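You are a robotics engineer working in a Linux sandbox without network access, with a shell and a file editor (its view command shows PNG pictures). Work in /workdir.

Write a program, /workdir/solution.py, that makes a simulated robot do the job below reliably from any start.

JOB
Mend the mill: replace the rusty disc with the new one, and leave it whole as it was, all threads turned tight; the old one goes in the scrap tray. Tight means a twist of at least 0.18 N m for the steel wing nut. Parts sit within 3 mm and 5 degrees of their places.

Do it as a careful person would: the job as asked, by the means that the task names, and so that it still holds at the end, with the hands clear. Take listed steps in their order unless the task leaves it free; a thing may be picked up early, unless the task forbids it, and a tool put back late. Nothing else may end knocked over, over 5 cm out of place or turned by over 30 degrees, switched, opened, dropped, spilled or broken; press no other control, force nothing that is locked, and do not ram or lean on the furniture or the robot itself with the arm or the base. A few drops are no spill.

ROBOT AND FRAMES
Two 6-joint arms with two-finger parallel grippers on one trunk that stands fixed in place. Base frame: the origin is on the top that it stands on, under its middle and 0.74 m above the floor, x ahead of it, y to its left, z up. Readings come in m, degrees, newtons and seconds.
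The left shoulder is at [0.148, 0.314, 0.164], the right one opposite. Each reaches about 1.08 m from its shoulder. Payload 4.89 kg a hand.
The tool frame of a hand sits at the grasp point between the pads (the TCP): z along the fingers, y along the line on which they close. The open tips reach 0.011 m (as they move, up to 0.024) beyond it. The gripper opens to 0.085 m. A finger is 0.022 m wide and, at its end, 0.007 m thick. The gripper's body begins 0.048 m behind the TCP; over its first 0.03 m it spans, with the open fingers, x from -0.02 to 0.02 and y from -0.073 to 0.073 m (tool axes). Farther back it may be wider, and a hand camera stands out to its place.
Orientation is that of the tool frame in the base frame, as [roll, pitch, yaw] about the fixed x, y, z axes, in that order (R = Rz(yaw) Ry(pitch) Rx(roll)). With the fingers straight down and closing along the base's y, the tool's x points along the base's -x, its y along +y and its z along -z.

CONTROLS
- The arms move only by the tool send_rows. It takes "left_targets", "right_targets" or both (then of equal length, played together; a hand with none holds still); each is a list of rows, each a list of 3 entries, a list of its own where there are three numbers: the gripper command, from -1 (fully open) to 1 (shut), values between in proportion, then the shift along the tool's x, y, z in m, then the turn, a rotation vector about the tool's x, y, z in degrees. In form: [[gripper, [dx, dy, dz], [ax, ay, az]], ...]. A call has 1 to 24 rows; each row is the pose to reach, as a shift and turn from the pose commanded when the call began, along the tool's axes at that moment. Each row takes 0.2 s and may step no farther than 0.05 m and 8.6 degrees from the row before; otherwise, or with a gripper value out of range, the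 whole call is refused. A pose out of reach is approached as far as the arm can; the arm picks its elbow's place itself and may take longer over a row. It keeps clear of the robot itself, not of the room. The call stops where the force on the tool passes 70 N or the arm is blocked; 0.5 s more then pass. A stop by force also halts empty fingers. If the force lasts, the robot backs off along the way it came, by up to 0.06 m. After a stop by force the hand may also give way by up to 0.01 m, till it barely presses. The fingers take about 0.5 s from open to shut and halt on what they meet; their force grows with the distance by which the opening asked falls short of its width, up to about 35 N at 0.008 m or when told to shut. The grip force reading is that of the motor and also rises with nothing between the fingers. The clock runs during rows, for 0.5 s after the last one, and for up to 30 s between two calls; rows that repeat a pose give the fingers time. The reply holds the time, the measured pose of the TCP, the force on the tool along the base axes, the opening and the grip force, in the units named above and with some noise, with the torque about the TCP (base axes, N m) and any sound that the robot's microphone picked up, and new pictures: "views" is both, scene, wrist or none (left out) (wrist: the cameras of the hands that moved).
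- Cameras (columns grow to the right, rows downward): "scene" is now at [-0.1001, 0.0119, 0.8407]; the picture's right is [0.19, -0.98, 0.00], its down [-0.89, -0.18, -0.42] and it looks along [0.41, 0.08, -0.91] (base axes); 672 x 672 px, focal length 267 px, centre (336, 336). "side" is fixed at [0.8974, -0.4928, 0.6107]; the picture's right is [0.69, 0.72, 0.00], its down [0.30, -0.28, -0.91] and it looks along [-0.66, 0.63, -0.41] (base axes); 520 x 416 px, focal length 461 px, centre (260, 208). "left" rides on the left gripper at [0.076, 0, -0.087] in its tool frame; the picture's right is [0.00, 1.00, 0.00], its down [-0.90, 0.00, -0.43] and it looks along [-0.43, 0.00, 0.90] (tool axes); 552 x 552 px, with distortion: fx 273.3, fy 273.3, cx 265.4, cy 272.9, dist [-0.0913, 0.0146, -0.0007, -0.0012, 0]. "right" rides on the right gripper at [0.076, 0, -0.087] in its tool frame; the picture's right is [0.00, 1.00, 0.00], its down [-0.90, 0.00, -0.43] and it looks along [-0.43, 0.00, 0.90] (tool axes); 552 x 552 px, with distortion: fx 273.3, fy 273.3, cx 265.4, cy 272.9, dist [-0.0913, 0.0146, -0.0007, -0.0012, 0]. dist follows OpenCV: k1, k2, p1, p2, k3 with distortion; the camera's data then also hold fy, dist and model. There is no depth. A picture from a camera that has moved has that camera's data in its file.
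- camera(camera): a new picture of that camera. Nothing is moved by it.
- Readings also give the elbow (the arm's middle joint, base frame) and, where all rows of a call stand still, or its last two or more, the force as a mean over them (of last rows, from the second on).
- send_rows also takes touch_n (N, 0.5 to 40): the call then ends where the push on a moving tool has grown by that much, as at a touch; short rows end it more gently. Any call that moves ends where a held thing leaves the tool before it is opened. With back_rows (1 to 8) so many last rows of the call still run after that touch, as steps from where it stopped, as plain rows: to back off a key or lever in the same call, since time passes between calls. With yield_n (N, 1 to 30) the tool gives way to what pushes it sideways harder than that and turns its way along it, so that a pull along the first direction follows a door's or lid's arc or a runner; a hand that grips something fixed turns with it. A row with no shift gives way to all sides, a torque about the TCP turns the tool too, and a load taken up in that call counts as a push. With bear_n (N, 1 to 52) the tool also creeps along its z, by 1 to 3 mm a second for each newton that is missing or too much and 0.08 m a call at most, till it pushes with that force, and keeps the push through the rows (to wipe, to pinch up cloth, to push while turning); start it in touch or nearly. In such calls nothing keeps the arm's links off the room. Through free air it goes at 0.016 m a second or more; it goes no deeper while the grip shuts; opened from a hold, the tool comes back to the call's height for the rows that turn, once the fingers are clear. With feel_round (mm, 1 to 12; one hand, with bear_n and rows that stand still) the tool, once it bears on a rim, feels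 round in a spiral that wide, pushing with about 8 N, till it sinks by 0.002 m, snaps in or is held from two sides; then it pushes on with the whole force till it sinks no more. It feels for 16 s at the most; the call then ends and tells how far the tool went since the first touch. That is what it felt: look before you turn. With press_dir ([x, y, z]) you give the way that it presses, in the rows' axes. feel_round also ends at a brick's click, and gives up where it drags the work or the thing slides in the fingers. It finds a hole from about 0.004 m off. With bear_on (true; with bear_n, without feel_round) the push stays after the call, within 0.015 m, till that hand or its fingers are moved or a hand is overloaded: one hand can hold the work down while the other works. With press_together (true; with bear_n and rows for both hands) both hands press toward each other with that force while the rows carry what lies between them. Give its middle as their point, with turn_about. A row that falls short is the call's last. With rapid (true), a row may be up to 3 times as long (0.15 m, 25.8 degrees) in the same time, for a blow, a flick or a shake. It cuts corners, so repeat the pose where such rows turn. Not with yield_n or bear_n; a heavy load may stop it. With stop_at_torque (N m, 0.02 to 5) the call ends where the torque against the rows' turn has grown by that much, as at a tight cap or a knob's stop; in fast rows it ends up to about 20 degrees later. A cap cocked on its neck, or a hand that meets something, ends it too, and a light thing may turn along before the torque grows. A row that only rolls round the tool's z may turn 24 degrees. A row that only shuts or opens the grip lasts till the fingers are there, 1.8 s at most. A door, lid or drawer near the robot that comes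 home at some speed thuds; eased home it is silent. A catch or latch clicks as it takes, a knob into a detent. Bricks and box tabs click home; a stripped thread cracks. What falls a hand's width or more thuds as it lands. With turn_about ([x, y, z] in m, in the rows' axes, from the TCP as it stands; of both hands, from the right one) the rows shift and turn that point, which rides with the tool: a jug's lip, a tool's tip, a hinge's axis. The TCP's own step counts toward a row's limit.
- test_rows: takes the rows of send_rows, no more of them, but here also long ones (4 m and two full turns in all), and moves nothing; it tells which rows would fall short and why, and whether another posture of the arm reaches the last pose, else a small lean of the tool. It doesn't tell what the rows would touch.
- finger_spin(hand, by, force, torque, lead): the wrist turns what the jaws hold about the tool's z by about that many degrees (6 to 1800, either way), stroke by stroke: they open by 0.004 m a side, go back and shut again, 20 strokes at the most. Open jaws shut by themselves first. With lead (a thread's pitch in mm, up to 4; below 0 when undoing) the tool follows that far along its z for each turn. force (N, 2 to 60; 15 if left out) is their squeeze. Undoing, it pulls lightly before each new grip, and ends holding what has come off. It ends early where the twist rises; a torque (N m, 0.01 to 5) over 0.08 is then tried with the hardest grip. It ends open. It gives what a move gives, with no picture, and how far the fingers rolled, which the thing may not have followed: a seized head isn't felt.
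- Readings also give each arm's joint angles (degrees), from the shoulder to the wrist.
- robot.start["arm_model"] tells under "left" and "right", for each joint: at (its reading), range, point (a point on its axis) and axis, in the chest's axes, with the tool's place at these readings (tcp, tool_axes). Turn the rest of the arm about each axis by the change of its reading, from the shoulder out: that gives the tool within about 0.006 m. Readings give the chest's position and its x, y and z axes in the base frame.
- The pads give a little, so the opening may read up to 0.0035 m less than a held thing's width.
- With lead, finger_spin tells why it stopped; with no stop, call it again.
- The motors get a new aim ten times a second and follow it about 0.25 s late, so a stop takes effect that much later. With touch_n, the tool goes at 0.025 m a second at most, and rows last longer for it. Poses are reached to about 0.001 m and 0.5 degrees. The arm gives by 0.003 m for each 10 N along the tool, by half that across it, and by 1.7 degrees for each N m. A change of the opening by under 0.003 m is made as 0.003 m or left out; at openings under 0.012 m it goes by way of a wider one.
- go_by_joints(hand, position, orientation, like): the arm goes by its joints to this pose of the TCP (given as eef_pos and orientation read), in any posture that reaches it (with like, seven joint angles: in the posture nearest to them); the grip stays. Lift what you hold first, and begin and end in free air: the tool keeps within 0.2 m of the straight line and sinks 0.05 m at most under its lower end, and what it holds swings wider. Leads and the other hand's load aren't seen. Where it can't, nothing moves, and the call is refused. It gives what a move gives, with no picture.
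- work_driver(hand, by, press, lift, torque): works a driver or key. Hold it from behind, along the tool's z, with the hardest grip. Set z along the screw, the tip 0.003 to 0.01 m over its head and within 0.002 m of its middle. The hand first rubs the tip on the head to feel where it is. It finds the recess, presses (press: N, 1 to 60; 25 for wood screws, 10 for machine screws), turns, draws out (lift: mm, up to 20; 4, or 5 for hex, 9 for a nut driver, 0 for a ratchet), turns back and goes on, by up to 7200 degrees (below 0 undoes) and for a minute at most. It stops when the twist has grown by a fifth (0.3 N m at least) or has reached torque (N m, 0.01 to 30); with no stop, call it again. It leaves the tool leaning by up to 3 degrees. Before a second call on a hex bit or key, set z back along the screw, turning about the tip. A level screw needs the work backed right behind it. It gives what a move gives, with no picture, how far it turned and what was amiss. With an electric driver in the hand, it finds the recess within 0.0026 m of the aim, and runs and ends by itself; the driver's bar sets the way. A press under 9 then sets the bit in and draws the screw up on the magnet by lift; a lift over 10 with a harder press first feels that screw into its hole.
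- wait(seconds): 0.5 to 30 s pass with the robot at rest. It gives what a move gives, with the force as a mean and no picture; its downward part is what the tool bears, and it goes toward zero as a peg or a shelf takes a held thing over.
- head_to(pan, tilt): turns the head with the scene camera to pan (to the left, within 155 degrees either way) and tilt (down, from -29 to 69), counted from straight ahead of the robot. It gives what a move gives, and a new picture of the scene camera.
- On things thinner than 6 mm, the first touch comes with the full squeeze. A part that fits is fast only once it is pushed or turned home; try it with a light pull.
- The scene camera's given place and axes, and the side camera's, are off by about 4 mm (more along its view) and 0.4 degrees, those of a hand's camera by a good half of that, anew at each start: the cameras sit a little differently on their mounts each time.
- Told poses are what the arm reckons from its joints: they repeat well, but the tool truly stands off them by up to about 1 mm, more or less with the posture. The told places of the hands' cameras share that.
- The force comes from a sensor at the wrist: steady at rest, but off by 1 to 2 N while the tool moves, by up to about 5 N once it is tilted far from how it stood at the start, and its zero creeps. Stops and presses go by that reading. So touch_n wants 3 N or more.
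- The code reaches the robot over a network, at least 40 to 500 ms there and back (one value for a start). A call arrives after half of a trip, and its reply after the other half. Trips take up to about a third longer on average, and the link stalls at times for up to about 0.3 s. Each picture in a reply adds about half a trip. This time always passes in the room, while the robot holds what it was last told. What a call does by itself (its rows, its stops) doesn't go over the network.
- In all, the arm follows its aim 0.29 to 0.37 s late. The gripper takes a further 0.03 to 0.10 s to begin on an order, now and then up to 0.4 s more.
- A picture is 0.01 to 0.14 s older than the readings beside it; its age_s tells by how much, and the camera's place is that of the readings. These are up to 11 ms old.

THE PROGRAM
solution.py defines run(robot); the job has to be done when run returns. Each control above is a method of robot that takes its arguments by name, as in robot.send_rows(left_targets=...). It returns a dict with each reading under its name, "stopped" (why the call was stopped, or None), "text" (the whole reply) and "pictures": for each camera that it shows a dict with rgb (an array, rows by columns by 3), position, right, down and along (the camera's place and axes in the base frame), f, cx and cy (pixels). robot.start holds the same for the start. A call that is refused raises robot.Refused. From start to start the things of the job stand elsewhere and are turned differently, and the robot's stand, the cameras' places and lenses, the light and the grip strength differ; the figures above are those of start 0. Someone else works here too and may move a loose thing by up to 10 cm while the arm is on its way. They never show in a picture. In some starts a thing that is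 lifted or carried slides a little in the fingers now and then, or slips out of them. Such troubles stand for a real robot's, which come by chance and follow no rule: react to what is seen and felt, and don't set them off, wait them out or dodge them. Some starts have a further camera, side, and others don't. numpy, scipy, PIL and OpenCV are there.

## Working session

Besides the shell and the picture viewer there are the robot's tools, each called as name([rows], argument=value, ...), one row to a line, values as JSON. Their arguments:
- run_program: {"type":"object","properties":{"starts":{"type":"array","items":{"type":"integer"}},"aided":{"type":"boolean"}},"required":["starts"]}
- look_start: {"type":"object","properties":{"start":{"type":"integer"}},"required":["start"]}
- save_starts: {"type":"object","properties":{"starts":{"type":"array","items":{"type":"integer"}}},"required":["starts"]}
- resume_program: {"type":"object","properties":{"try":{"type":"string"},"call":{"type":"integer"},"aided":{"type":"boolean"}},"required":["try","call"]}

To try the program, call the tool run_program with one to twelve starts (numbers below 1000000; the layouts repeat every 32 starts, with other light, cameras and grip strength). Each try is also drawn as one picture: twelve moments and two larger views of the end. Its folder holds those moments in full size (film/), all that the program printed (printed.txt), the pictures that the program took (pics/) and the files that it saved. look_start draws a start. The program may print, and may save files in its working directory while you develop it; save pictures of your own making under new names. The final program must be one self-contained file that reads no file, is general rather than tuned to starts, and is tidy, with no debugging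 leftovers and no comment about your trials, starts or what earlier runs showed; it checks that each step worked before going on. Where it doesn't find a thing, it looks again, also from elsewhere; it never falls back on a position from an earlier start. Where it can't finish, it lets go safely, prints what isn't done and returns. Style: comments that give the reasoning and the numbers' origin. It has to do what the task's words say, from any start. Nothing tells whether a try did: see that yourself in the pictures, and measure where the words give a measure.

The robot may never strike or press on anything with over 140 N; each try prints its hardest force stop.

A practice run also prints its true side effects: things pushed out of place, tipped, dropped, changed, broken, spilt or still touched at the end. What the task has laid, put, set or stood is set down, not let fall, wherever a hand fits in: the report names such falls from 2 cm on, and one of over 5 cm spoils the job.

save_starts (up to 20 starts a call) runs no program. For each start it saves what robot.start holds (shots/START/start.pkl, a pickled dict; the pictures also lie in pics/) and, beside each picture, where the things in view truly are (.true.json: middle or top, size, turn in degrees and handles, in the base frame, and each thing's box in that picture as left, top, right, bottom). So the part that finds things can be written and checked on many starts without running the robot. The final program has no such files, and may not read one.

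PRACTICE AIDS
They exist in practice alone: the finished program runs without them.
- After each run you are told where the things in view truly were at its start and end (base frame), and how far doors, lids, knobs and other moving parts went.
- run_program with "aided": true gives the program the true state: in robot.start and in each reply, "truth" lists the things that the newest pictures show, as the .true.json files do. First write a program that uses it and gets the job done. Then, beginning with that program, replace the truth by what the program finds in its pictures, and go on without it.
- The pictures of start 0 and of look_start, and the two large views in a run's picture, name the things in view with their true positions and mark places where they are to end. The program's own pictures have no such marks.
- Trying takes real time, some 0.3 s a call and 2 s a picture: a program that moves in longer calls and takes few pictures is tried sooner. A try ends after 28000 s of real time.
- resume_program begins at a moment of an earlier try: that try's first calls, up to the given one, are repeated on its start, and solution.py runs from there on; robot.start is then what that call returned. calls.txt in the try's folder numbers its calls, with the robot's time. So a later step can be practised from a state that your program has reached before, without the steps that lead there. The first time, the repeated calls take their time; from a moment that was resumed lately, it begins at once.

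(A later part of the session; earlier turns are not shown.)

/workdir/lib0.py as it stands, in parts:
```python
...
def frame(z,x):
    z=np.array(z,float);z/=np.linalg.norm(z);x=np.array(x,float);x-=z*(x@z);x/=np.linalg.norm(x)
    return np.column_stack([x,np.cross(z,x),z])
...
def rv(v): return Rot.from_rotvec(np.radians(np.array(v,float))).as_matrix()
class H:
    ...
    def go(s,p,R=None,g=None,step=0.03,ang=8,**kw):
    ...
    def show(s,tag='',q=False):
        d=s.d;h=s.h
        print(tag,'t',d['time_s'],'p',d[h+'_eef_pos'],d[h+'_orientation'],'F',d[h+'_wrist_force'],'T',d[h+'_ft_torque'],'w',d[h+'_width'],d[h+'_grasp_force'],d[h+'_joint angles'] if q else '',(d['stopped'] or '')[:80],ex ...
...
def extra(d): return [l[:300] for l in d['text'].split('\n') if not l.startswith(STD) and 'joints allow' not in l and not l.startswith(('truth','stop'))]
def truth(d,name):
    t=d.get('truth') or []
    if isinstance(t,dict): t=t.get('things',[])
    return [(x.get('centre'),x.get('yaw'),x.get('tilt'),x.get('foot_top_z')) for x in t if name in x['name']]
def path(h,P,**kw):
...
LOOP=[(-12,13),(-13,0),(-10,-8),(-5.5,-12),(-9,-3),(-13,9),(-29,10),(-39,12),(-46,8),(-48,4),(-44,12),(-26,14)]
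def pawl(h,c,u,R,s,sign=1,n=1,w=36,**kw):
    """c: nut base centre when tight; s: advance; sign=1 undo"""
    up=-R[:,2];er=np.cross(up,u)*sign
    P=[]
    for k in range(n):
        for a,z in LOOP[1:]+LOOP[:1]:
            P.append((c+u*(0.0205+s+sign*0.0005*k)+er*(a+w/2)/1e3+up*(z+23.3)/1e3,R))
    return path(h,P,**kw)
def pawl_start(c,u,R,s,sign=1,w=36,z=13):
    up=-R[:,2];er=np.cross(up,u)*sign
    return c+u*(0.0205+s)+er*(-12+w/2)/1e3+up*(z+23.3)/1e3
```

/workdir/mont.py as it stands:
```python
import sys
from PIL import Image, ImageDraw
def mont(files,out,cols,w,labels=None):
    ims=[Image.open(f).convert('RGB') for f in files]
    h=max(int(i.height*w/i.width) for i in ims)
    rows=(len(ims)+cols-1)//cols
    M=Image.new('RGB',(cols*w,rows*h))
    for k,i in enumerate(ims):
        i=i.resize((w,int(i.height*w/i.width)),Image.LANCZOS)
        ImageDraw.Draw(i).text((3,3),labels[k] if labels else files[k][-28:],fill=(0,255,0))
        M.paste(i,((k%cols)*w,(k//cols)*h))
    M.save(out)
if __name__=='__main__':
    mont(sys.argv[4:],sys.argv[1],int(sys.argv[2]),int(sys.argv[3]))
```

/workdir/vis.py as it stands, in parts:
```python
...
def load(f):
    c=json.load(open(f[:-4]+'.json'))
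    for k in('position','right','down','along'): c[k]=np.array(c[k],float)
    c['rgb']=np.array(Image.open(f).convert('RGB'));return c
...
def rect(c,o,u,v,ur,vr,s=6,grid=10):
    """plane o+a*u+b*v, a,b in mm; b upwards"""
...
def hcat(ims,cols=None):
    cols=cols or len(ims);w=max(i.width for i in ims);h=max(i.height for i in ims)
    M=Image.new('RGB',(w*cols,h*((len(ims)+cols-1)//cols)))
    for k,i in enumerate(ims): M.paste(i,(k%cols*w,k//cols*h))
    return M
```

resume_program(try="015_start0", call=41, aided=true)

```text
start 0: the program ran to its end; ended at 127 s after 29 calls; force stops 0; side effects: none; picture: runs/016_start0/film.png
truly, at the start (base frame, m): new disc middle [0.135, 0.173, 0.021], turned -25.0 degrees; mill yoke middle [0.108, 0.1, 0.124], turned 0.0 degrees; steel wing nut middle [0.134, 0.16, 0.125], turned -3.0 degrees; steel wing nut middle [0.134, 0.04, 0.125], turned -3.0 degrees; rusty disc middle [0.092, 0.1, 0.124], turned 180.0 degrees; nix scrap top [0.145, -0.12, 0.004], turned 87.0 degrees
truly, at the end (base frame, m): new disc middle [0.135, 0.173, 0.021], turned -25.0 degrees; mill yoke middle [0.108, 0.1, 0.124], turned -59.0 degrees; steel wing nut middle [0.134, 0.16, 0.125], turned -65.0 degrees; steel wing nut middle [0.138, 0.04, 0.125], turned -90.0 degrees; rusty disc middle [0.092, 0.1, 0.124], turned 180.0 degrees; nix scrap top [0.145, -0.12, 0.004], turned 87.0 degrees; scrap tray middle [0.145, -0.12, 0.015], turned 87.0 degrees; hand mill crank middle [-0.115, 0.101, 0.053], turned to 0.0 degrees (shut 0.0, open 360.0); leaflet middle [-0.204, -0.198, 0.133], turned 94.0 degrees
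truly, parts that move: hand mill crank turns from 0 (shut) to 360 (open) degrees: 0 at the start, 0 to 0 on the way, 0 at the end
, 0.03, 0.01] [([0.142, 0.04, 0.125], 39.0, 90, [0.107, 0.143])] 
2 [0.1572, 0.0401, 0.1324] 0.004 [ 0.  -0.5 -0.2] [0.0, 0.01, 0.0] [([0.143, 0.041, 0.125], 28.0, 90, [0.107, 0.143])] 
4 [0.1591, 0.0401, 0.1321] 0.004 [-0.3 -1.8  0.2] [0.02, 0.04, 0.02] [([0.145, 0.041, 0.125], 33.0, 90, [0.107, 0.143])] 
7 [0.1623, 0.0397, 0.1322] 0.004 [ 0.  -0.5 -0.4] [0.03, -0.01, -0.02] [([0.148, 0.04, 0.125], 26.0, 90, [0.107, 0.143])] 
12 [0.167, 0.0396, 0.1321] 0.004 [ 0.  -0.1 -0.4] [-0.02, -0.01, 0.0] [([0.153, 0.04, 0.125], 32.0, 90, [0.107, 0.143])] 
20 [0.1754, 0.04, 0.132] 0.004 [-0.1 -0.1 -0.3] [-0.02, -0.01, 0.0] [([0.161, 0.041, 0.125], 22.0, 90, [0.107, 0.143])] 
10 [0.1651, 0.0403, 0.1326] 0.004 [ 0.1 -0.7 -0.6] [0.07, 0.03, -0.02] [([0.151, 0.041, 0.125], 39.0, 90, [0.107, 0.143])] 
7 [0.162, 0.0394, 0.1322] 0.004 [ 0.1 -0.3 -0.5] [0.02, 0.02, -0.01] [([0.147, 0.04, 0.125], 32.0, 90, [0.107, 0.143])] 
5 [0.1602, 0.0399, 0.1318] 0.004 [ 0.3 -0.4  0. ] [0.01, 0.02, 0.0] [([0.146, 0.04, 0.125], 28.0, 90, [0.106, 0.143])] 
3 [0.1581, 0.0399, 0.132] 0.004 [ 0.3 -0.7 -0.4] [0.03, 0.07, 0.0] [([0.144, 0.04, 0.125], 30.0, 90, [0.107, 0.143])] 
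2 [0.1574, 0.0396, 0.132] 0.004 [ 0.1 -0.5 -0.3] [0.04, 0.02, -0.01] [([0.143, 0.04, 0.125], 30.0, 90, [0.107, 0.143])] 
1 [0.1566, 0.0395, 0.1321] 0.004 [ 0.1 -0.4 -0.6] [0.02, 0.02, -0.02] [([0.142, 0.04, 0.125], 16.0, 90, [0.107, 0.143])] 
0 [0.1555, 0.0397, 0.1321] 0.004 [ 0.6 -2.9  0.9] [0.01, 0.05, 0.02] [([0.141, 0.04, 0.125], 19.0, 90, [0.107, 0.143])] 
-0.5 [0.1546, 0.0396, 0.1323] 0.004 [ 0.6 -2.1  0.1] [0.03, 0.07, -0.01] [([0.14, 0.04, 0.125], 58.0, 90, [0.107, 0.143])] 
-1 [0.1546, 0.0396, 0.1324] 0.004 [ 0.9 -1.7  0.1] [0.03, 0.06, -0.02] [([0.14, 0.04, 0.125], 70.0, 90, [0.107, 0.143])] 
-1.5 [0.1546, 0.0396, 0.1324] 0.004 [ 4.4 -4.  -0.8] [0.07, 0.08, 0.01] [([0.14, 0.04, 0.125], 106.0, 90, [0.107, 0.143])] 
open [0.1546, 0.0395, 0.1323] 0.0359 [ 0.4 -0.4 -1.1] [0.02, 0.09, -0.01] [([0.14, 0.04, 0.125], 88.0, 90, [0.107, 0.143])] 
0 [0.1509, 0.034, 0.1614] 0.0359 [0.3 0.5 0. ] [-0.08, 0.04, 0.01] [([0.14, 0.04, 0.125], 90.0, 90, [0.109, 0.141])] 
1 [0.1512, 0.0338, 0.1613] 0.0359 [0.4 0.5 0.4] [-0.08, 0.05, 0.01] [([0.139, 0.04, 0.125], -90.0, 90, [0.109, 0.141])] 
2 [0.1504, 0.0338, 0.1614] 0.0359 [0.2 0.9 0.1] [-0.12, 0.03, -0.01] [([0.139, 0.04, 0.125], 90.0, 90, [0.109, 0.141])] 
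3 [0.1498, 0.0339, 0.1613] 0.0359 [ 0.1  0.2 -0.1] [-0.03, 0.02, 0.0] [([0.138, 0.04, 0.125], -90.0, 90, [0.109, 0.141])]
```

```bash
cd /workdir
cat >> lib0.py <<'E'
def grip(u,beta,phi=0,up=np.array([0,0,1.])):
    up=rv(u*phi)@up;b=np.radians(beta)
    return frame(-(np.cos(b)*u+np.sin(b)*up),-np.sin(b)*u+np.cos(b)*up)
E
cat > e11.py <<'E'
def run(robot):
    r=H(robot,'right');r.g=1-36/42.5
    u=np.array([1.,0,0]);c=np.array([0.124,0.04,0.125])
    R=grip(u,90)
    def st(tag,f0=0,t0=0):
        d=r.d;n=[(x[0],x[1],x[2],x[3]) for x in truth(d,'nut') if x[0][1]<0.1]
        F=np.array(d['right_wrist_force'])-f0;T=np.array(d['right_ft_torque'])-t0
        tq=(T+np.cross(np.array(d['right_eef_pos'])-c,F))@u
        print(tag,d['right_eef_pos'],d['right_orientation'][0],d['right_width'],F.round(1),round(tq,2),n[0][0][0],n[0][3],(d['stopped'] or '')[:60],extra(d) or '');return n
    s=0.004
    r.go(pawl_start(c,u,R,s,-1),R)
    f0=np.array(r.d['right_wrist_force']);t0=np.array(r.d['right_ft_torque'])
    pawl(r,c,u,R,s,-1,n=6);n=st('6',f0,t0);s=0.001
    up=-R[:,2];er=-np.cross(up,u)
    done=False
    for k in range(4):
        for a,z in LOOP[1:]+LOOP[:1]:
            path(r,[(c+u*(0.0205+s)+er*(a+18)/1e3+up*(z+23.3)/1e3,R)],touch_n=8);st((k,a,z),f0,t0)
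            if r.d['stopped']: done=True;break
        if done: break
        s-=0.0005
    r.go(r.p,views='wrist');st('rest',f0,t0)
E
cat lib0.py e11.py > solution.py; tail -1 runs/016_start0/calls.txt
```

```text
70 126.6 s send_rows
```

resume_program(try="016_start0", call=70, aided=true)

```text
start 0: the program ran to its end; ended at 189 s after 37 calls; force stops 0; side effects: none; picture: runs/017_start0/film.png
truly, at the start (base frame, m): new disc middle [0.135, 0.173, 0.021], turned -25.0 degrees; mill yoke middle [0.108, 0.1, 0.124], turned 0.0 degrees; steel wing nut middle [0.134, 0.16, 0.125], turned -3.0 degrees; steel wing nut middle [0.134, 0.04, 0.125], turned -3.0 degrees; rusty disc middle [0.092, 0.1, 0.124], turned 180.0 degrees; nix scrap top [0.145, -0.12, 0.004], turned 87.0 degrees
truly, at the end (base frame, m): new disc middle [0.135, 0.173, 0.021], turned -25.0 degrees; mill yoke middle [0.108, 0.1, 0.124], turned -86.0 degrees; steel wing nut middle [0.134, 0.16, 0.125], turned -90.0 degrees; steel wing nut middle [0.134, 0.04, 0.125], turned 90.0 degrees; rusty disc middle [0.092, 0.1, 0.124], turned 180.0 degrees; nix scrap top [0.145, -0.12, 0.004], turned 87.0 degrees; scrap tray middle [0.145, -0.12, 0.015], turned 87.0 degrees; hand mill crank middle [-0.115, 0.101, 0.053], turned to 0.0 degrees (shut 0.0, open 360.0); leaflet middle [-0.204, -0.198, 0.133], turned 94.0 degrees
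truly, parts that move: hand mill crank turns from 0 (shut) to 360 (open) degrees: 0 at the start, 0 to 0 on the way, 0 at the end
0, -44, 12) [0.1464, 0.0662, 0.1607] 179.9 0.0359 [ 0.2 -0.3 -0.3] 0.05 0.135 [0.11, 0.14]  
(0, -26, 14) [0.1457, 0.0479, 0.1627] 179.9 0.0359 [-0.2  0.1  0. ] -0.01 0.135 [0.11, 0.14]  
(0, -12, 13) [0.1458, 0.0337, 0.1614] 179.9 0.0359 [-0.2  0.  -0.3] 0.0 0.135 [0.11, 0.14]  
(1, -13, 0) [0.1454, 0.0353, 0.149] 179.8 0.0359 [-0.2  1.1  1.6] 0.04 0.135 [0.117, 0.133]  
(1, -10, -8) [0.1453, 0.0321, 0.1412] 179.8 0.0365 [0.4 1.4 1.1] 0.14 0.135 [0.109, 0.141]  
(1, -5.5, -12) [0.1452, 0.028, 0.1369] 179.8 0.0365 [0.9 2.8 1. ] 0.01 0.135 [0.106, 0.144]  
(1, -9, -3) [0.1453, 0.0309, 0.1455] 180.0 0.0359 [-0.1 -0.1 -0.2] 0.02 0.135 [0.106, 0.144]  
(1, -13, 9) [0.1458, 0.0352, 0.1577] 179.9 0.0359 [-0.2 -0.1 -0.5] 0.04 0.135 [0.106, 0.144]  
(1, -29, 10) [0.1456, 0.0504, 0.1583] -179.9 0.0365 [ 0.7 -2.5  0.3] 0.14 0.135 [0.106, 0.144]  
(1, -39, 12) [0.1454, 0.0605, 0.1603] 180.0 0.0359 [-0.5 -2.4 -0.2] 0.15 0.134 [0.106, 0.144]  
(1, -46, 8) [0.1452, 0.0673, 0.1568] -179.9 0.0365 [ 1.2 -2.   1.8] 0.1 0.134 [0.108, 0.142]  
(1, -48, 4) [0.1454, 0.0695, 0.1548] 179.9 0.0365 [ 0.5 -3.8  6.1] 0.39 0.134 [0.11, 0.14]  
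(1, -44, 12) [0.1455, 0.0661, 0.1601] 179.9 0.0359 [-0.5 -0.1 -0.4] 0.0 0.134 [0.111, 0.139]  
(1, -26, 14) [0.1453, 0.0481, 0.1627] 179.9 0.0359 [-0.2  0.1  0. ] -0.01 0.134 [0.111, 0.139]  
(1, -12, 13) [0.1454, 0.0339, 0.1612] 179.9 0.0359 [-0.3  0.1 -0.3] -0.02 0.134 [0.111, 0.139]  
(2, -13, 0) [0.1454, 0.0353, 0.1499] 179.8 0.0359 [0.2 1.1 2.2] 0.05 0.134 [0.117, 0.133]  
(2, -10, -8) [0.1451, 0.0321, 0.1409] 179.8 0.0359 [-1.4  0.8  2. ] 0.02 0.134 [0.109, 0.141]  
(2, -5.5, -12) [0.1448, 0.0281, 0.137] 179.8 0.0365 [0.9 1.7 1.3] 0.05 0.134 [0.106, 0.144]  
(2, -9, -3) [0.1451, 0.0303, 0.1455] 179.9 0.0359 [ 0.  -0.1 -0.5] 0.03 0.134 [0.106, 0.144]  
(2, -13, 9) [0.1453, 0.035, 0.1579] 179.9 0.0359 [ 0.1 -0.4 -0.7] 0.08 0.134 [0.106, 0.144]  
(2, -29, 10) [0.1452, 0.0503, 0.1589] -179.9 0.0365 [-0.5 -2.7  1.2] 0.07 0.134 [0.106, 0.144]  
(2, -39, 12) [0.1448, 0.0587, 0.1599] -179.6 0.0372 [ 0.  -8.7 -0.7] 0.19 0.134 [0.106, 0.144]  
STOP stopped in row 1 (right hand): the force on the tool changed by as much as was asked; the commanded pose now lies on the row's line, as far along as the tool got
(2, -46, 8) [0.1453, 0.0614, 0.1597] -179.6 0.0359 [-0.2 -0.1 -0.6] 0.01 0.134 [0.106, 0.145] stopped in row 1 (right hand): the force on the tool changed 
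rest [0.1452, 0.0611, 0.1598] -179.8 0.0359 [-0.2  0.  -0.6] -0.01 0.134 [0.106, 0.145]
```

```bash
cd /workdir; cat > e12.py <<'E'
def run(robot):
    r=H(robot,'right');r.g=1-36/42.5
    u=np.array([1.,0,0]);c=np.array([0.124,0.04,0.125])
    def st(tag,f0=0,t0=0):
        d=r.d;n=[(x[0],x[1],x[2],x[3]) for x in truth(d,'nut') if x[0][1]<0.1]
        F=np.array(d['right_wrist_force'])-f0;T=np.array(d['right_ft_torque'])-t0
        tq=(T+np.cross(np.array(d['right_eef_pos'])-c,F))@u
        print(tag,d['right_orientation'][0],d['right_width'],F.round(1),round(tq,2),n[0][0][0],n[0][3],(d['stopped'] or '')[:60],extra(d) or '');return n
    def pose(phi,back=0):
        R=grip(u,90,phi);return c+u*0.0205-R[:,2]*(0.007+back),R
    r.go(r.p+[0,0,0.02]);r.go(*pose(0,0.05));r.go(*pose(0),views='wrist')
    r.go(*pose(-15))
    f0=np.array(r.d['right_wrist_force']);t0=np.array(r.d['right_ft_torque'])
    r.go(r.p,g=1);st('shut',f0,t0)
    for phi in list(range(-17,-41,-2))+list(range(-44,-70,-4)):
        r.go(*pose(phi));st(phi,f0,t0)
        if r.d['stopped']: break
    r.go(r.p,g=1-36/42.5,views='wrist');st('open',f0,t0)
E
cat lib0.py e12.py > solution.py; tail -1 runs/017_start0/calls.txt
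```

```text
107 188.9 s send_rows
```

resume_program(try="017_start0", call=107, aided=true)

```text
start 0: the program ran to its end; ended at 223 s after 25 calls; force stops 0; side effects: nix bridge is still touched; picture: runs/018_start0/film.png
truly, at the start (base frame, m): new disc middle [0.135, 0.173, 0.021], turned -25.0 degrees; mill yoke middle [0.108, 0.1, 0.124], turned 0.0 degrees; steel wing nut middle [0.134, 0.16, 0.125], turned -3.0 degrees; steel wing nut middle [0.134, 0.04, 0.125], turned -3.0 degrees; rusty disc middle [0.092, 0.1, 0.124], turned 180.0 degrees; nix scrap top [0.145, -0.12, 0.004], turned 87.0 degrees
truly, at the end (base frame, m): new disc middle [0.135, 0.173, 0.021], turned -25.0 degrees; mill yoke middle [0.108, 0.1, 0.124], turned -38.0 degrees; steel wing nut middle [0.134, 0.16, 0.125], turned -86.0 degrees; steel wing nut middle [0.134, 0.04, 0.125], turned 90.0 degrees; rusty disc middle [0.092, 0.1, 0.124], turned 180.0 degrees; nix scrap top [0.145, -0.12, 0.004], turned 87.0 degrees; scrap tray middle [0.145, -0.12, 0.015], turned 87.0 degrees; hand mill crank middle [-0.115, 0.101, 0.053], turned to 0.0 degrees (shut 0.0, open 360.0); leaflet middle [-0.204, -0.198, 0.133], turned 94.0 degrees
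truly, parts that move: hand mill crank turns from 0 (shut) to 360 (open) degrees: 0 at the start, 0 to 0 on the way, 0 at the end
1 (row 1: the arm would meet the other arm; short by 0.001 m and 5.0 degrees)']
-44 -145.3 0.0051 [ 1.  -3.6  0.7] 0.95 0.134 [0.106, 0.144]  ['right hand out of reach, approached as far as the arm can: row 1 (row 1: the arm would meet the other arm; short by 0.001 m and 5.0 degrees)']
SHORT ['right hand out of reach, approached as far as the arm can: row 1 (row 1: the arm would meet the other arm; short by 0.001 m and 7.0 degrees)']
-48 -145.3 0.0051 [ 0.9 -3.7  0.3] 0.92 0.134 [0.106, 0.144]  ['right hand out of reach, approached as far as the arm can: row 1 (row 1: the arm would meet the other arm; short by 0.001 m and 7.0 degrees)']
SHORT ['right hand out of reach, approached as far as the arm can: row 1 (row 1: the arm would meet the other arm; short by 0.001 m and 6.0 degrees)']
-52 -145.3 0.0051 [ 0.9 -3.4  0.5] 0.9 0.134 [0.106, 0.144]  ['right hand out of reach, approached as far as the arm can: row 1 (row 1: the arm would meet the other arm; short by 0.001 m and 6.0 degrees)']
SHORT ['right hand out of reach, approached as far as the arm can: row 1 (row 1: the arm would meet the other arm; short by 0.001 m and 7.0 degrees)']
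-56 -145.3 0.0051 [ 1.1 -3.5  0.6] 0.9 0.134 [0.106, 0.144]  ['right hand out of reach, approached as far as the arm can: row 1 (row 1: the arm would meet the other arm; short by 0.001 m and 7.0 degrees)']
SHORT ['right hand out of reach, approached as far as the arm can: row 1 (row 1: the arm would meet the other arm; short by 0.001 m and 6.0 degrees)']
-60 -145.3 0.0051 [ 0.9 -3.5  0.5] 0.89 0.134 [0.106, 0.144]  ['right hand out of reach, approached as far as the arm can: row 1 (row 1: the arm would meet the other arm; short by 0.001 m and 6.0 degrees)']
SHORT ['right hand out of reach, approached as far as the arm can: row 1 (row 1: the arm would meet the other arm; short by 0.001 m and 7.0 degrees)']
-64 -145.3 0.0051 [ 0.9 -3.6  0.5] 0.92 0.134 [0.106, 0.144]  ['right hand out of reach, approached as far as the arm can: row 1 (row 1: the arm would meet the other arm; short by 0.001 m and 7.0 degrees)']
SHORT ['right hand out of reach, approached as far as the arm can: row 1 (row 1: the arm would meet the other arm; short by 0.001 m and 7.0 degrees)']
-68 -145.3 0.0051 [ 0.9 -3.7  0.7] 0.94 0.134 [0.106, 0.144]  ['right hand out of reach, approached as far as the arm can: row 1 (row 1: the arm would meet the other arm; short by 0.001 m and 7.0 degrees)']
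open -145.3 0.0304 [  4.4 -34.3  22.3] 1.62 0.134 [0.106, 0.144]
```

```bash
cd /workdir; grep -v SHORT runs/018_start0/printed.txt | cut -c1-90 | head -16; python3 - <<'E'
from PIL import Image
import glob
fs=sorted(glob.glob('runs/018_start0/pics/*_right.png'))[-2:]+sorted(glob.glob('runs/016_start0/pics/*_right.png'))[-6:-2]
print(fs)
ims=[Image.open(f).crop((140,200,400,420)).resize((520,440),Image.LANCZOS) for f in fs]
M=Image.new('RGB',(1560,880))
for k,i in enumerate(ims): M.paste(i,(k%3*520,k//3*440))
M.save('v/a.png')
E
```

```text
shut -165.1 0.0051 [ 0.  -2.1  1. ] -0.07 0.134 [0.106, 0.144]  
-17 -163.5 0.0051 [ 0.8 -5.3  0.8] 0.15 0.134 [0.106, 0.144]  
-19 -161.7 0.0051 [ 1.2 -2.3 -0.3] 0.12 0.134 [0.106, 0.144]  
-21 -159.6 0.0051 [ 0.5 -1.3 -0.1] 0.26 0.134 [0.106, 0.144]  
-23 -157.8 0.0055 [ 0.5 -1.1  0.8] 0.34 0.134 [0.106, 0.144]  
-25 -155.8 0.0055 [ 1.  -1.2  0.6] 0.31 0.134 [0.106, 0.145]  
-27 -153.8 0.0055 [ 0.7 -1.7 -0.1] 0.32 0.134 [0.106, 0.145]  
-29 -151.9 0.0055 [ 0.8 -2.   0.6] 0.37 0.134 [0.106, 0.145]  
-31 -149.9 0.0055 [ 1.8 -2.   0.2] 0.44 0.134 [0.106, 0.144]  
-33 -147.8 0.0055 [ 0.9 -1.8  0.1] 0.4 0.134 [0.106, 0.144]  
-35 -145.7 0.0055 [ 1.  -2.1  1. ] 0.45 0.134 [0.106, 0.144]  
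-37 -145.5 0.0051 [ 1.2 -3.5  0.4] 0.95 0.134 [0.106, 0.144]  
-39 -145.4 0.0051 [ 1.1 -3.7  0.5] 0.93 0.134 [0.106, 0.144]  
-44 -145.3 0.0051 [ 1.  -3.6  0.7] 0.95 0.134 [0.106, 0.144]  ['right hand out of reach, a
-48 -145.3 0.0051 [ 0.9 -3.7  0.3] 0.92 0.134 [0.106, 0.144]  ['right hand out of reach, a
-52 -145.3 0.0051 [ 0.9 -3.4  0.5] 0.9 0.134 [0.106, 0.144]  ['right hand out of reach, ap
['runs/018_start0/pics/141_right.png', 'runs/018_start0/pics/165_right.png', 'runs/016_start0/pics/060_right.png', 'runs/016_start0/pics/061_right.png', 'runs/016_start0/pics/066_right.png', 'runs/016_start0/pics/068_right.png']
```

View /workdir/v/a.png

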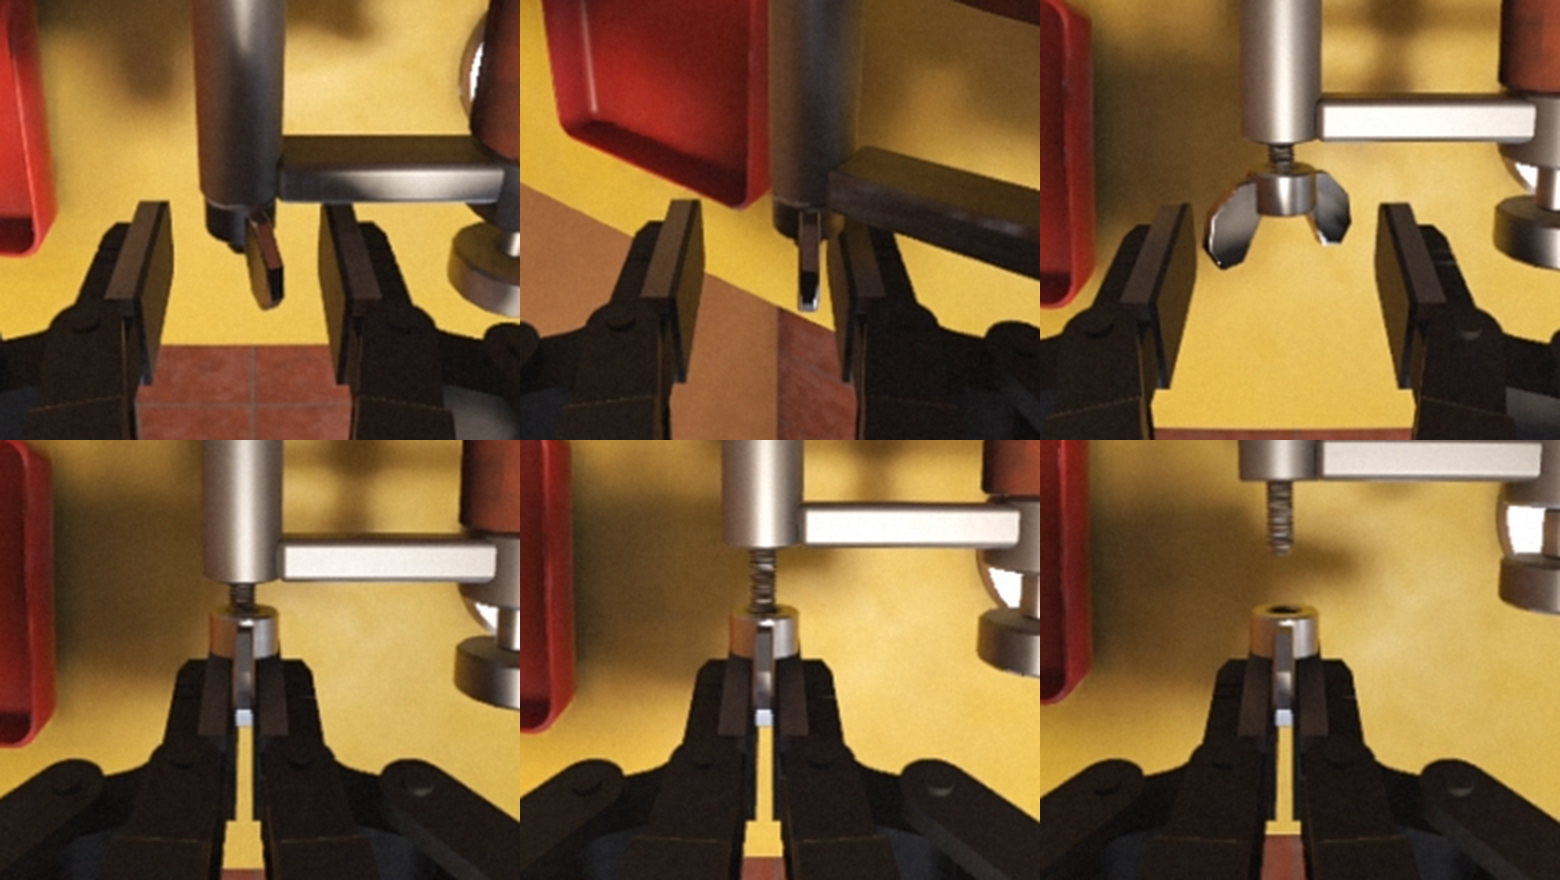

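```bash
cd /workdir
cat > e13.py <<'E'
def run(robot):
    r=H(robot,'right');r.g=1-36/42.5;l=H(robot,'left')
    u=np.array([1.,0,0]);c=np.array([0.124,0.16,0.125])
    r.go(r.p+[0,0,0.15]);r.go([0.3,-0.2,0.35],frame([0,0,-1],[0,-1,0]))
    R=grip(u,90)
    l.go([0.25,0.16,0.35],R,g=1-36/42.5);l.go(pawl_start(c,u,R,0,z=40));l.go(pawl_start(c,u,R,0));l.show(q=True)
    pawl(l,c,u,R,0,1,n=14);l.show();print(truth(l.d,'nut'))
    l.go(l.p+[0,0,0.05])
    p=np.array([0.1+0.020,0.1,0.125+0.012])
    l.go(p+[0,0,0.07],g=1-40/42.5,views='wrist');l.go(p,views='wrist');l.go(p,g=1);l.show()
    for s in (3,6,10,20,30,40):
        l.go(p+u*s/1e3,step=0.005,views='wrist' if s in(20,40) else 'none');l.show(s);print(truth(l.d,'yoke'),truth(l.d,'rusty'))
    l.go(l.p,g=1-40/42.5);l.go(l.p+[0,0,0.06],views='wrist');print(truth(l.d,'yoke'),truth(l.d,'rusty'),truth(l.d,'nut'))
E
cat lib0.py e13.py > solution.py
```

```text
(no output)
```

resume_program(try="015_start0", call=41, aided=true)

```text
start 0: the program ran to its end; ended at 151 s after 24 calls; force stops 2, the hardest at 77 N; side effects: none; picture: runs/019_start0/film.png
truly, at the start (base frame, m): new disc middle [0.135, 0.173, 0.021], turned -25.0 degrees; mill yoke middle [0.108, 0.1, 0.124], turned 0.0 degrees; steel wing nut middle [0.134, 0.16, 0.125], turned -3.0 degrees; steel wing nut middle [0.134, 0.04, 0.125], turned -3.0 degrees; rusty disc middle [0.092, 0.1, 0.124], turned 180.0 degrees; nix scrap top [0.145, -0.12, 0.004], turned 87.0 degrees
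truly, at the end (base frame, m): new disc middle [0.135, 0.173, 0.021], turned -25.0 degrees; mill yoke middle [0.131, 0.1, 0.124], turned 0.0 degrees; steel wing nut middle [0.155, 0.107, 0.006], turned -5.0 degrees; steel wing nut middle [0.182, 0.065, 0.006], turned -60.0 degrees; rusty disc middle [0.104, 0.1, 0.124], turned 98.0 degrees; nix scrap top [0.145, -0.12, 0.004], turned 87.0 degrees; scrap tray middle [0.145, -0.12, 0.015], turned 87.0 degrees; hand mill crank middle [-0.115, 0.101, 0.053], turned to 0.0 degrees (shut 0.0, open 360.0)
truly, parts that move: hand mill crank turns from 0 (shut) to 360 (open) degrees: 0 at the start, 0 to 0 on the way, 0 at the end
 t 91.7 p [0.1442, 0.1658, 0.1611] [179.9, -0.1, 180.0] F [-0.3, 0.0, 0.9] T [-0.01, -0.03, 0.01] w 0.0355 0.1 [41.6, -35.1, 0.0, 141.2, 105.9, 90.0, 41.6]  
 t 131.6 p [0.1506, 0.1658, 0.1613] [-179.9, -0.1, -180.0] F [0.0, 0.3, -0.1] T [-0.03, 0.0, 0.0] w 0.0355 0.1   
[([0.14, 0.16, 0.125], 90.0, 90, [0.11, 0.14]), ([0.14, 0.04, 0.125], -90.0, 90, [0.109, 0.14])]
STOPPED stopped in row 1 (left hand): the force on the tool passed its limit a
 t 138.1 p [0.1202, 0.0999, 0.156] [179.7, 0.0, 180.0] F [-0.9, 4.2, 5.5] T [0.1, 0.04, -0.07] w 0.0196 34.1  stopped in row 1 (left hand): the force on the tool passed its limit at 70 N (th 
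3 t 139.8 p [0.1217, 0.0992, 0.1577] [179.6, -0.9, 180.0] F [-13.0, 12.4, 61.6] T [0.53, 0.84, 0.07] w 0.0131 34.4   
[([0.108, 0.1, 0.124], 0.0, 91, [0.111, 0.138])] [([0.093, 0.1, 0.124], 84.0, 91, [0.073, 0.175])]
6 t 140.9 p [0.1233, 0.0993, 0.1576] [179.4, -0.9, 180.0] F [-17.0, 13.2, 59.8] T [0.63, 0.77, 0.07] w 0.0131 35.0   
[([0.109, 0.1, 0.124], 0.0, 92, [0.111, 0.138])] [([0.094, 0.1, 0.124], 77.0, 93, [0.073, 0.176])]
10 t 142.0 p [0.1241, 0.0993, 0.1572] [179.5, -1.3, 180.0] F [-26.7, 11.6, 61.8] T [0.6, 0.94, 0.08] w 0.0127 35.4   
[([0.11, 0.1, 0.124], 0.0, 92, [0.111, 0.138])] [([0.095, 0.1, 0.124], 75.0, 94, [0.072, 0.177])]
20 t 144.0 p [0.1342, 0.0995, 0.1597] [179.6, -1.4, 179.9] F [-2.2, 1.2, 10.3] T [-0.11, -0.02, -0.02] w 0.0 15.7   ['heard: thud']
[([0.119, 0.1, 0.124], 0.0, 91, [0.111, 0.138])] [([0.103, 0.1, 0.124], 7.0, 94, [0.08, 0.168])]
STOPPED stopped in row 3 (left hand): the held thing left the tool; the comman
30 t 145.8 p [0.143, 0.0998, 0.1596] [179.2, -1.7, 179.9] F [-1.1, -0.3, 2.6] T [-0.01, -0.06, 0.01] w 0.0 24.8  stopped in row 3 (left hand): the held thing left the tool; the commanded pose i 
[([0.127, 0.1, 0.124], 0.0, 92, [0.11, 0.138])] [([0.104, 0.1, 0.124], 98.0, 90, [0.081, 0.168])]
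STOPPED stopped in row 6 (left hand): the force on the tool passed its limit a
40 t 148.0 p [0.1538, 0.0994, 0.159] [178.9, -3.4, 179.8] F [1.7, 0.4, 2.1] T [0.03, -0.01, -0.01] w 0.0 28.2  stopped in row 6 (left hand): the force on the tool passed its limit at 77 N (th 
[([0.131, 0.1, 0.124], 0.0, 92, [0.11, 0.138])] [([0.104, 0.1, 0.124], 98.0, 90, [0.081, 0.168])]
[([0.131, 0.1, 0.124], 0.0, 91, [0.111, 0.137])] [([0.104, 0.1, 0.124], 98.0, 90, [0.081, 0.168])] [([0.155, 0.107, 0.006], -5.0, 117, [-0.005, 0.017]), ([0.182, 0.065, 0.006], -60.0, 117, [-0.005, 0.017])]
```

```bash
cd /workdir; python3 mont.py v/a.png 3 552 $(ls runs/019_start0/pics/*_left.png | tail -5)
```

```text
(no output)
```

View /workdir/v/a.png

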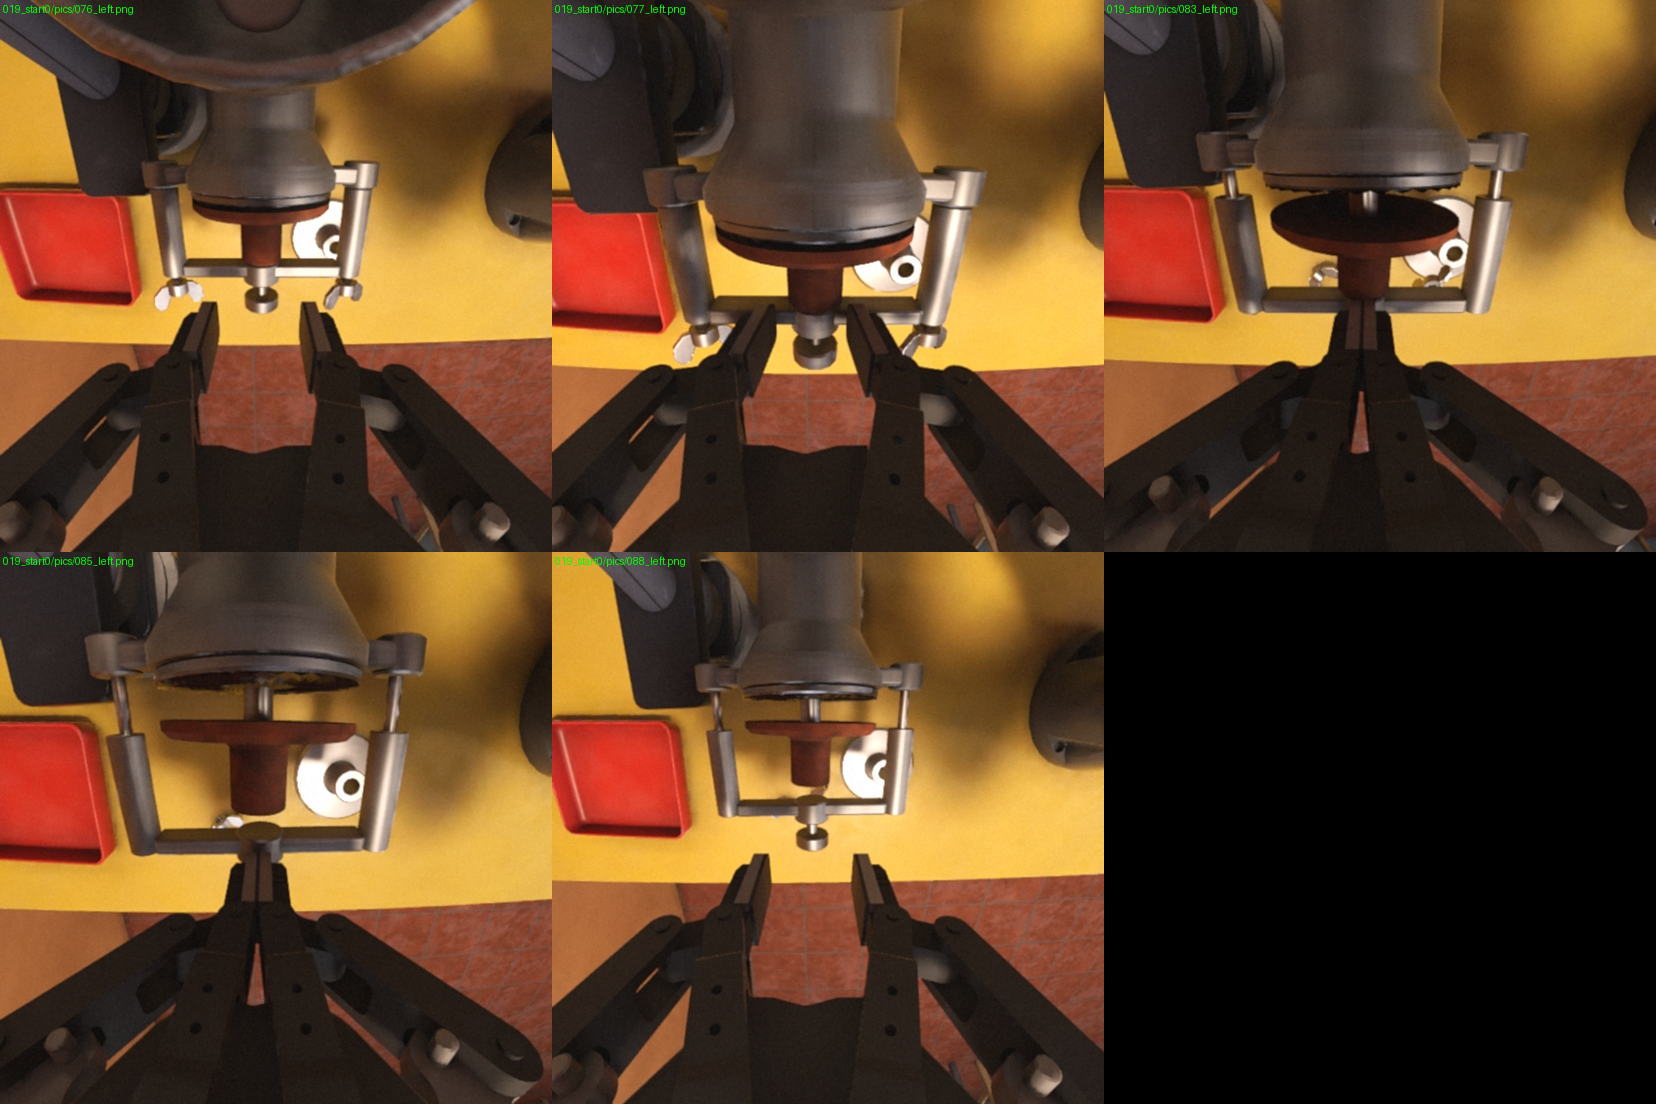

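```bash
cd /workdir; cat > e14.py <<'E'
def run(robot):
    l=H(robot,'left');l.g=1-40/42.5
    u=np.array([1.,0,0]);R=grip(u,75)
    p=np.array([0.1+0.012,0.1,0.125])-R[:,2]*0.012
    l.go(p-R[:,2]*0.07,R,views='wrist');l.go(p,views='wrist',step=0.01);l.go(p,g=1);l.show()
    for s in (3,6,10,13,16,19,22,25,28,31,34):
        l.go(p+u*s/1e3,step=0.005,views='wrist' if s in(13,22,28,34) else 'none');l.show(s);print(truth(l.d,'yoke'),truth(l.d,'rusty'))
        if l.d['stopped']: break
E
cat lib0.py e14.py > solution.py; tail -1 runs/019_start0/calls.txt
```

```text
65 150.8 s send_rows
```

resume_program(try="019_start0", call=65, aided=true)

```text
start 0: the program ran to its end; ended at 170 s after 14 calls; force stops 2, the hardest at 77 N; side effects: nix plate worn is still touched; picture: runs/020_start0/film.png
truly, at the start (base frame, m): new disc middle [0.135, 0.173, 0.021], turned -25.0 degrees; mill yoke middle [0.108, 0.1, 0.124], turned 0.0 degrees; steel wing nut middle [0.134, 0.16, 0.125], turned -3.0 degrees; steel wing nut middle [0.134, 0.04, 0.125], turned -3.0 degrees; rusty disc middle [0.092, 0.1, 0.124], turned 180.0 degrees; nix scrap top [0.145, -0.12, 0.004], turned 87.0 degrees
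truly, at the end (base frame, m): new disc middle [0.135, 0.173, 0.021], turned -25.0 degrees; mill yoke middle [0.154, 0.1, 0.123], turned 0.0 degrees; steel wing nut middle [0.155, 0.107, 0.006], turned -5.0 degrees; steel wing nut middle [0.182, 0.065, 0.006], turned -60.0 degrees; rusty disc middle [0.138, 0.099, 0.125], turned 98.0 degrees; nix scrap top [0.145, -0.12, 0.004], turned 87.0 degrees; scrap tray middle [0.145, -0.12, 0.015], turned 87.0 degrees; hand mill crank middle [-0.115, 0.101, 0.053], turned to 0.0 degrees (shut 0.0, open 360.0)
truly, parts that move: hand mill crank turns from 0 (shut) to 360 (open) degrees: 0 at the start, 0 to 0 on the way, 0 at the end
p [0.1146, 0.1, 0.137] [179.9, -15.1, 180.0] F [-0.2, 2.0, 0.5] T [-0.01, 0.05, -0.03] w 0.0276 34.8   
3 t 157.4 p [0.1178, 0.1001, 0.1372] [179.9, -15.1, -179.9] F [-1.1, 2.5, 0.3] T [-0.03, 0.11, -0.01] w 0.0276 34.2   
[([0.131, 0.1, 0.124], 0.0, 91, [0.111, 0.137])] [([0.107, 0.1, 0.124], 96.0, 90, [0.08, 0.169])]
6 t 158.5 p [0.1204, 0.1002, 0.1369] [179.9, -15.1, 180.0] F [-1.7, 1.7, 0.0] T [-0.01, 0.03, -0.04] w 0.0276 35.5   
[([0.131, 0.1, 0.124], 0.0, 91, [0.111, 0.137])] [([0.11, 0.1, 0.124], 96.0, 90, [0.08, 0.169])]
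10 t 159.6 p [0.1249, 0.1001, 0.1367] [179.9, -15.1, 180.0] F [-1.4, 2.0, -0.3] T [-0.08, 0.01, -0.03] w 0.0276 34.9   
[([0.131, 0.1, 0.124], 0.0, 91, [0.111, 0.137])] [([0.114, 0.1, 0.124], 96.0, 90, [0.08, 0.169])]
13 t 160.7 p [0.1275, 0.1, 0.1367] [179.9, -15.2, -179.9] F [-2.4, 2.3, 0.0] T [-0.1, 0.11, -0.02] w 0.0276 34.4   
[([0.132, 0.1, 0.124], 0.0, 91, [0.111, 0.137])] [([0.117, 0.1, 0.124], 94.0, 90, [0.08, 0.168])]
16 t 161.9 p [0.1312, 0.0996, 0.1362] [179.9, -15.0, -179.9] F [-0.9, 0.6, -0.3] T [-0.1, -0.03, 0.01] w 0.0276 34.6   
[([0.135, 0.1, 0.124], 0.0, 91, [0.111, 0.137])] [([0.12, 0.099, 0.123], 99.0, 90, [0.079, 0.168])]
19 t 163.9 p [0.1338, 0.1001, 0.136] [179.9, -15.0, -179.9] F [-1.6, 0.4, -0.6] T [-0.07, -0.1, 0.02] w 0.0276 34.8   
[([0.138, 0.1, 0.124], 0.0, 91, [0.111, 0.137])] [([0.123, 0.1, 0.124], 99.0, 90, [0.079, 0.168])]
22 t 165.0 p [0.1369, 0.0999, 0.1374] [179.9, -15.0, -179.9] F [-1.8, 0.1, -0.6] T [-0.05, -0.11, 0.01] w 0.0276 34.8   
[([0.141, 0.1, 0.124], 0.0, 93, [0.109, 0.138])] [([0.126, 0.1, 0.125], 98.0, 90, [0.08, 0.169])]
25 t 166.3 p [0.1404, 0.0997, 0.1369] [179.9, -15.0, -179.9] F [-1.9, 0.9, -0.6] T [-0.13, -0.07, 0.02] w 0.0276 34.3   
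[([0.145, 0.1, 0.124], 0.0, 93, [0.109, 0.138])] [([0.13, 0.099, 0.124], 98.0, 90, [0.08, 0.168])]
28 t 167.4 p [0.1432, 0.1004, 0.1369] [179.9, -15.0, -179.9] F [-1.7, 0.8, -0.3] T [-0.14, -0.04, 0.05] w 0.0276 34.7   
[([0.148, 0.1, 0.123], 0.0, 93, [0.109, 0.138])] [([0.132, 0.1, 0.124], 98.0, 90, [0.08, 0.169])]
31 t 168.6 p [0.146, 0.1, 0.1371] [179.9, -15.0, -179.9] F [-2.8, 0.3, -0.5] T [-0.08, -0.08, 0.04] w 0.0276 34.8   
[([0.151, 0.1, 0.123], 0.0, 93, [0.108, 0.138])] [([0.135, 0.1, 0.125], 98.0, 90, [0.08, 0.169])]
34 t 169.8 p [0.1489, 0.0998, 0.1373] [179.9, -15.0, -179.9] F [-2.8, 0.9, -0.4] T [-0.09, -0.11, 0.03] w 0.0276 35.2   
[([0.154, 0.1, 0.123], 0.0, 93, [0.108, 0.138])] [([0.138, 0.099, 0.125], 98.0, 90, [0.08, 0.169])]
```

```bash
cd /workdir; python3 - <<'E'
from vis import *
fs=sorted(glob.glob('runs/020_start0/pics/*_left.png'))[-6:]
ims=[rect(load(f),[0.1,0.1,0.125],[0,1,0],[-1,0,0],(-75,75),(-70,60),s=3.6) for f in fs]
hcat(ims,3).save('v/a.png')
E
```

```text
(no output)
```

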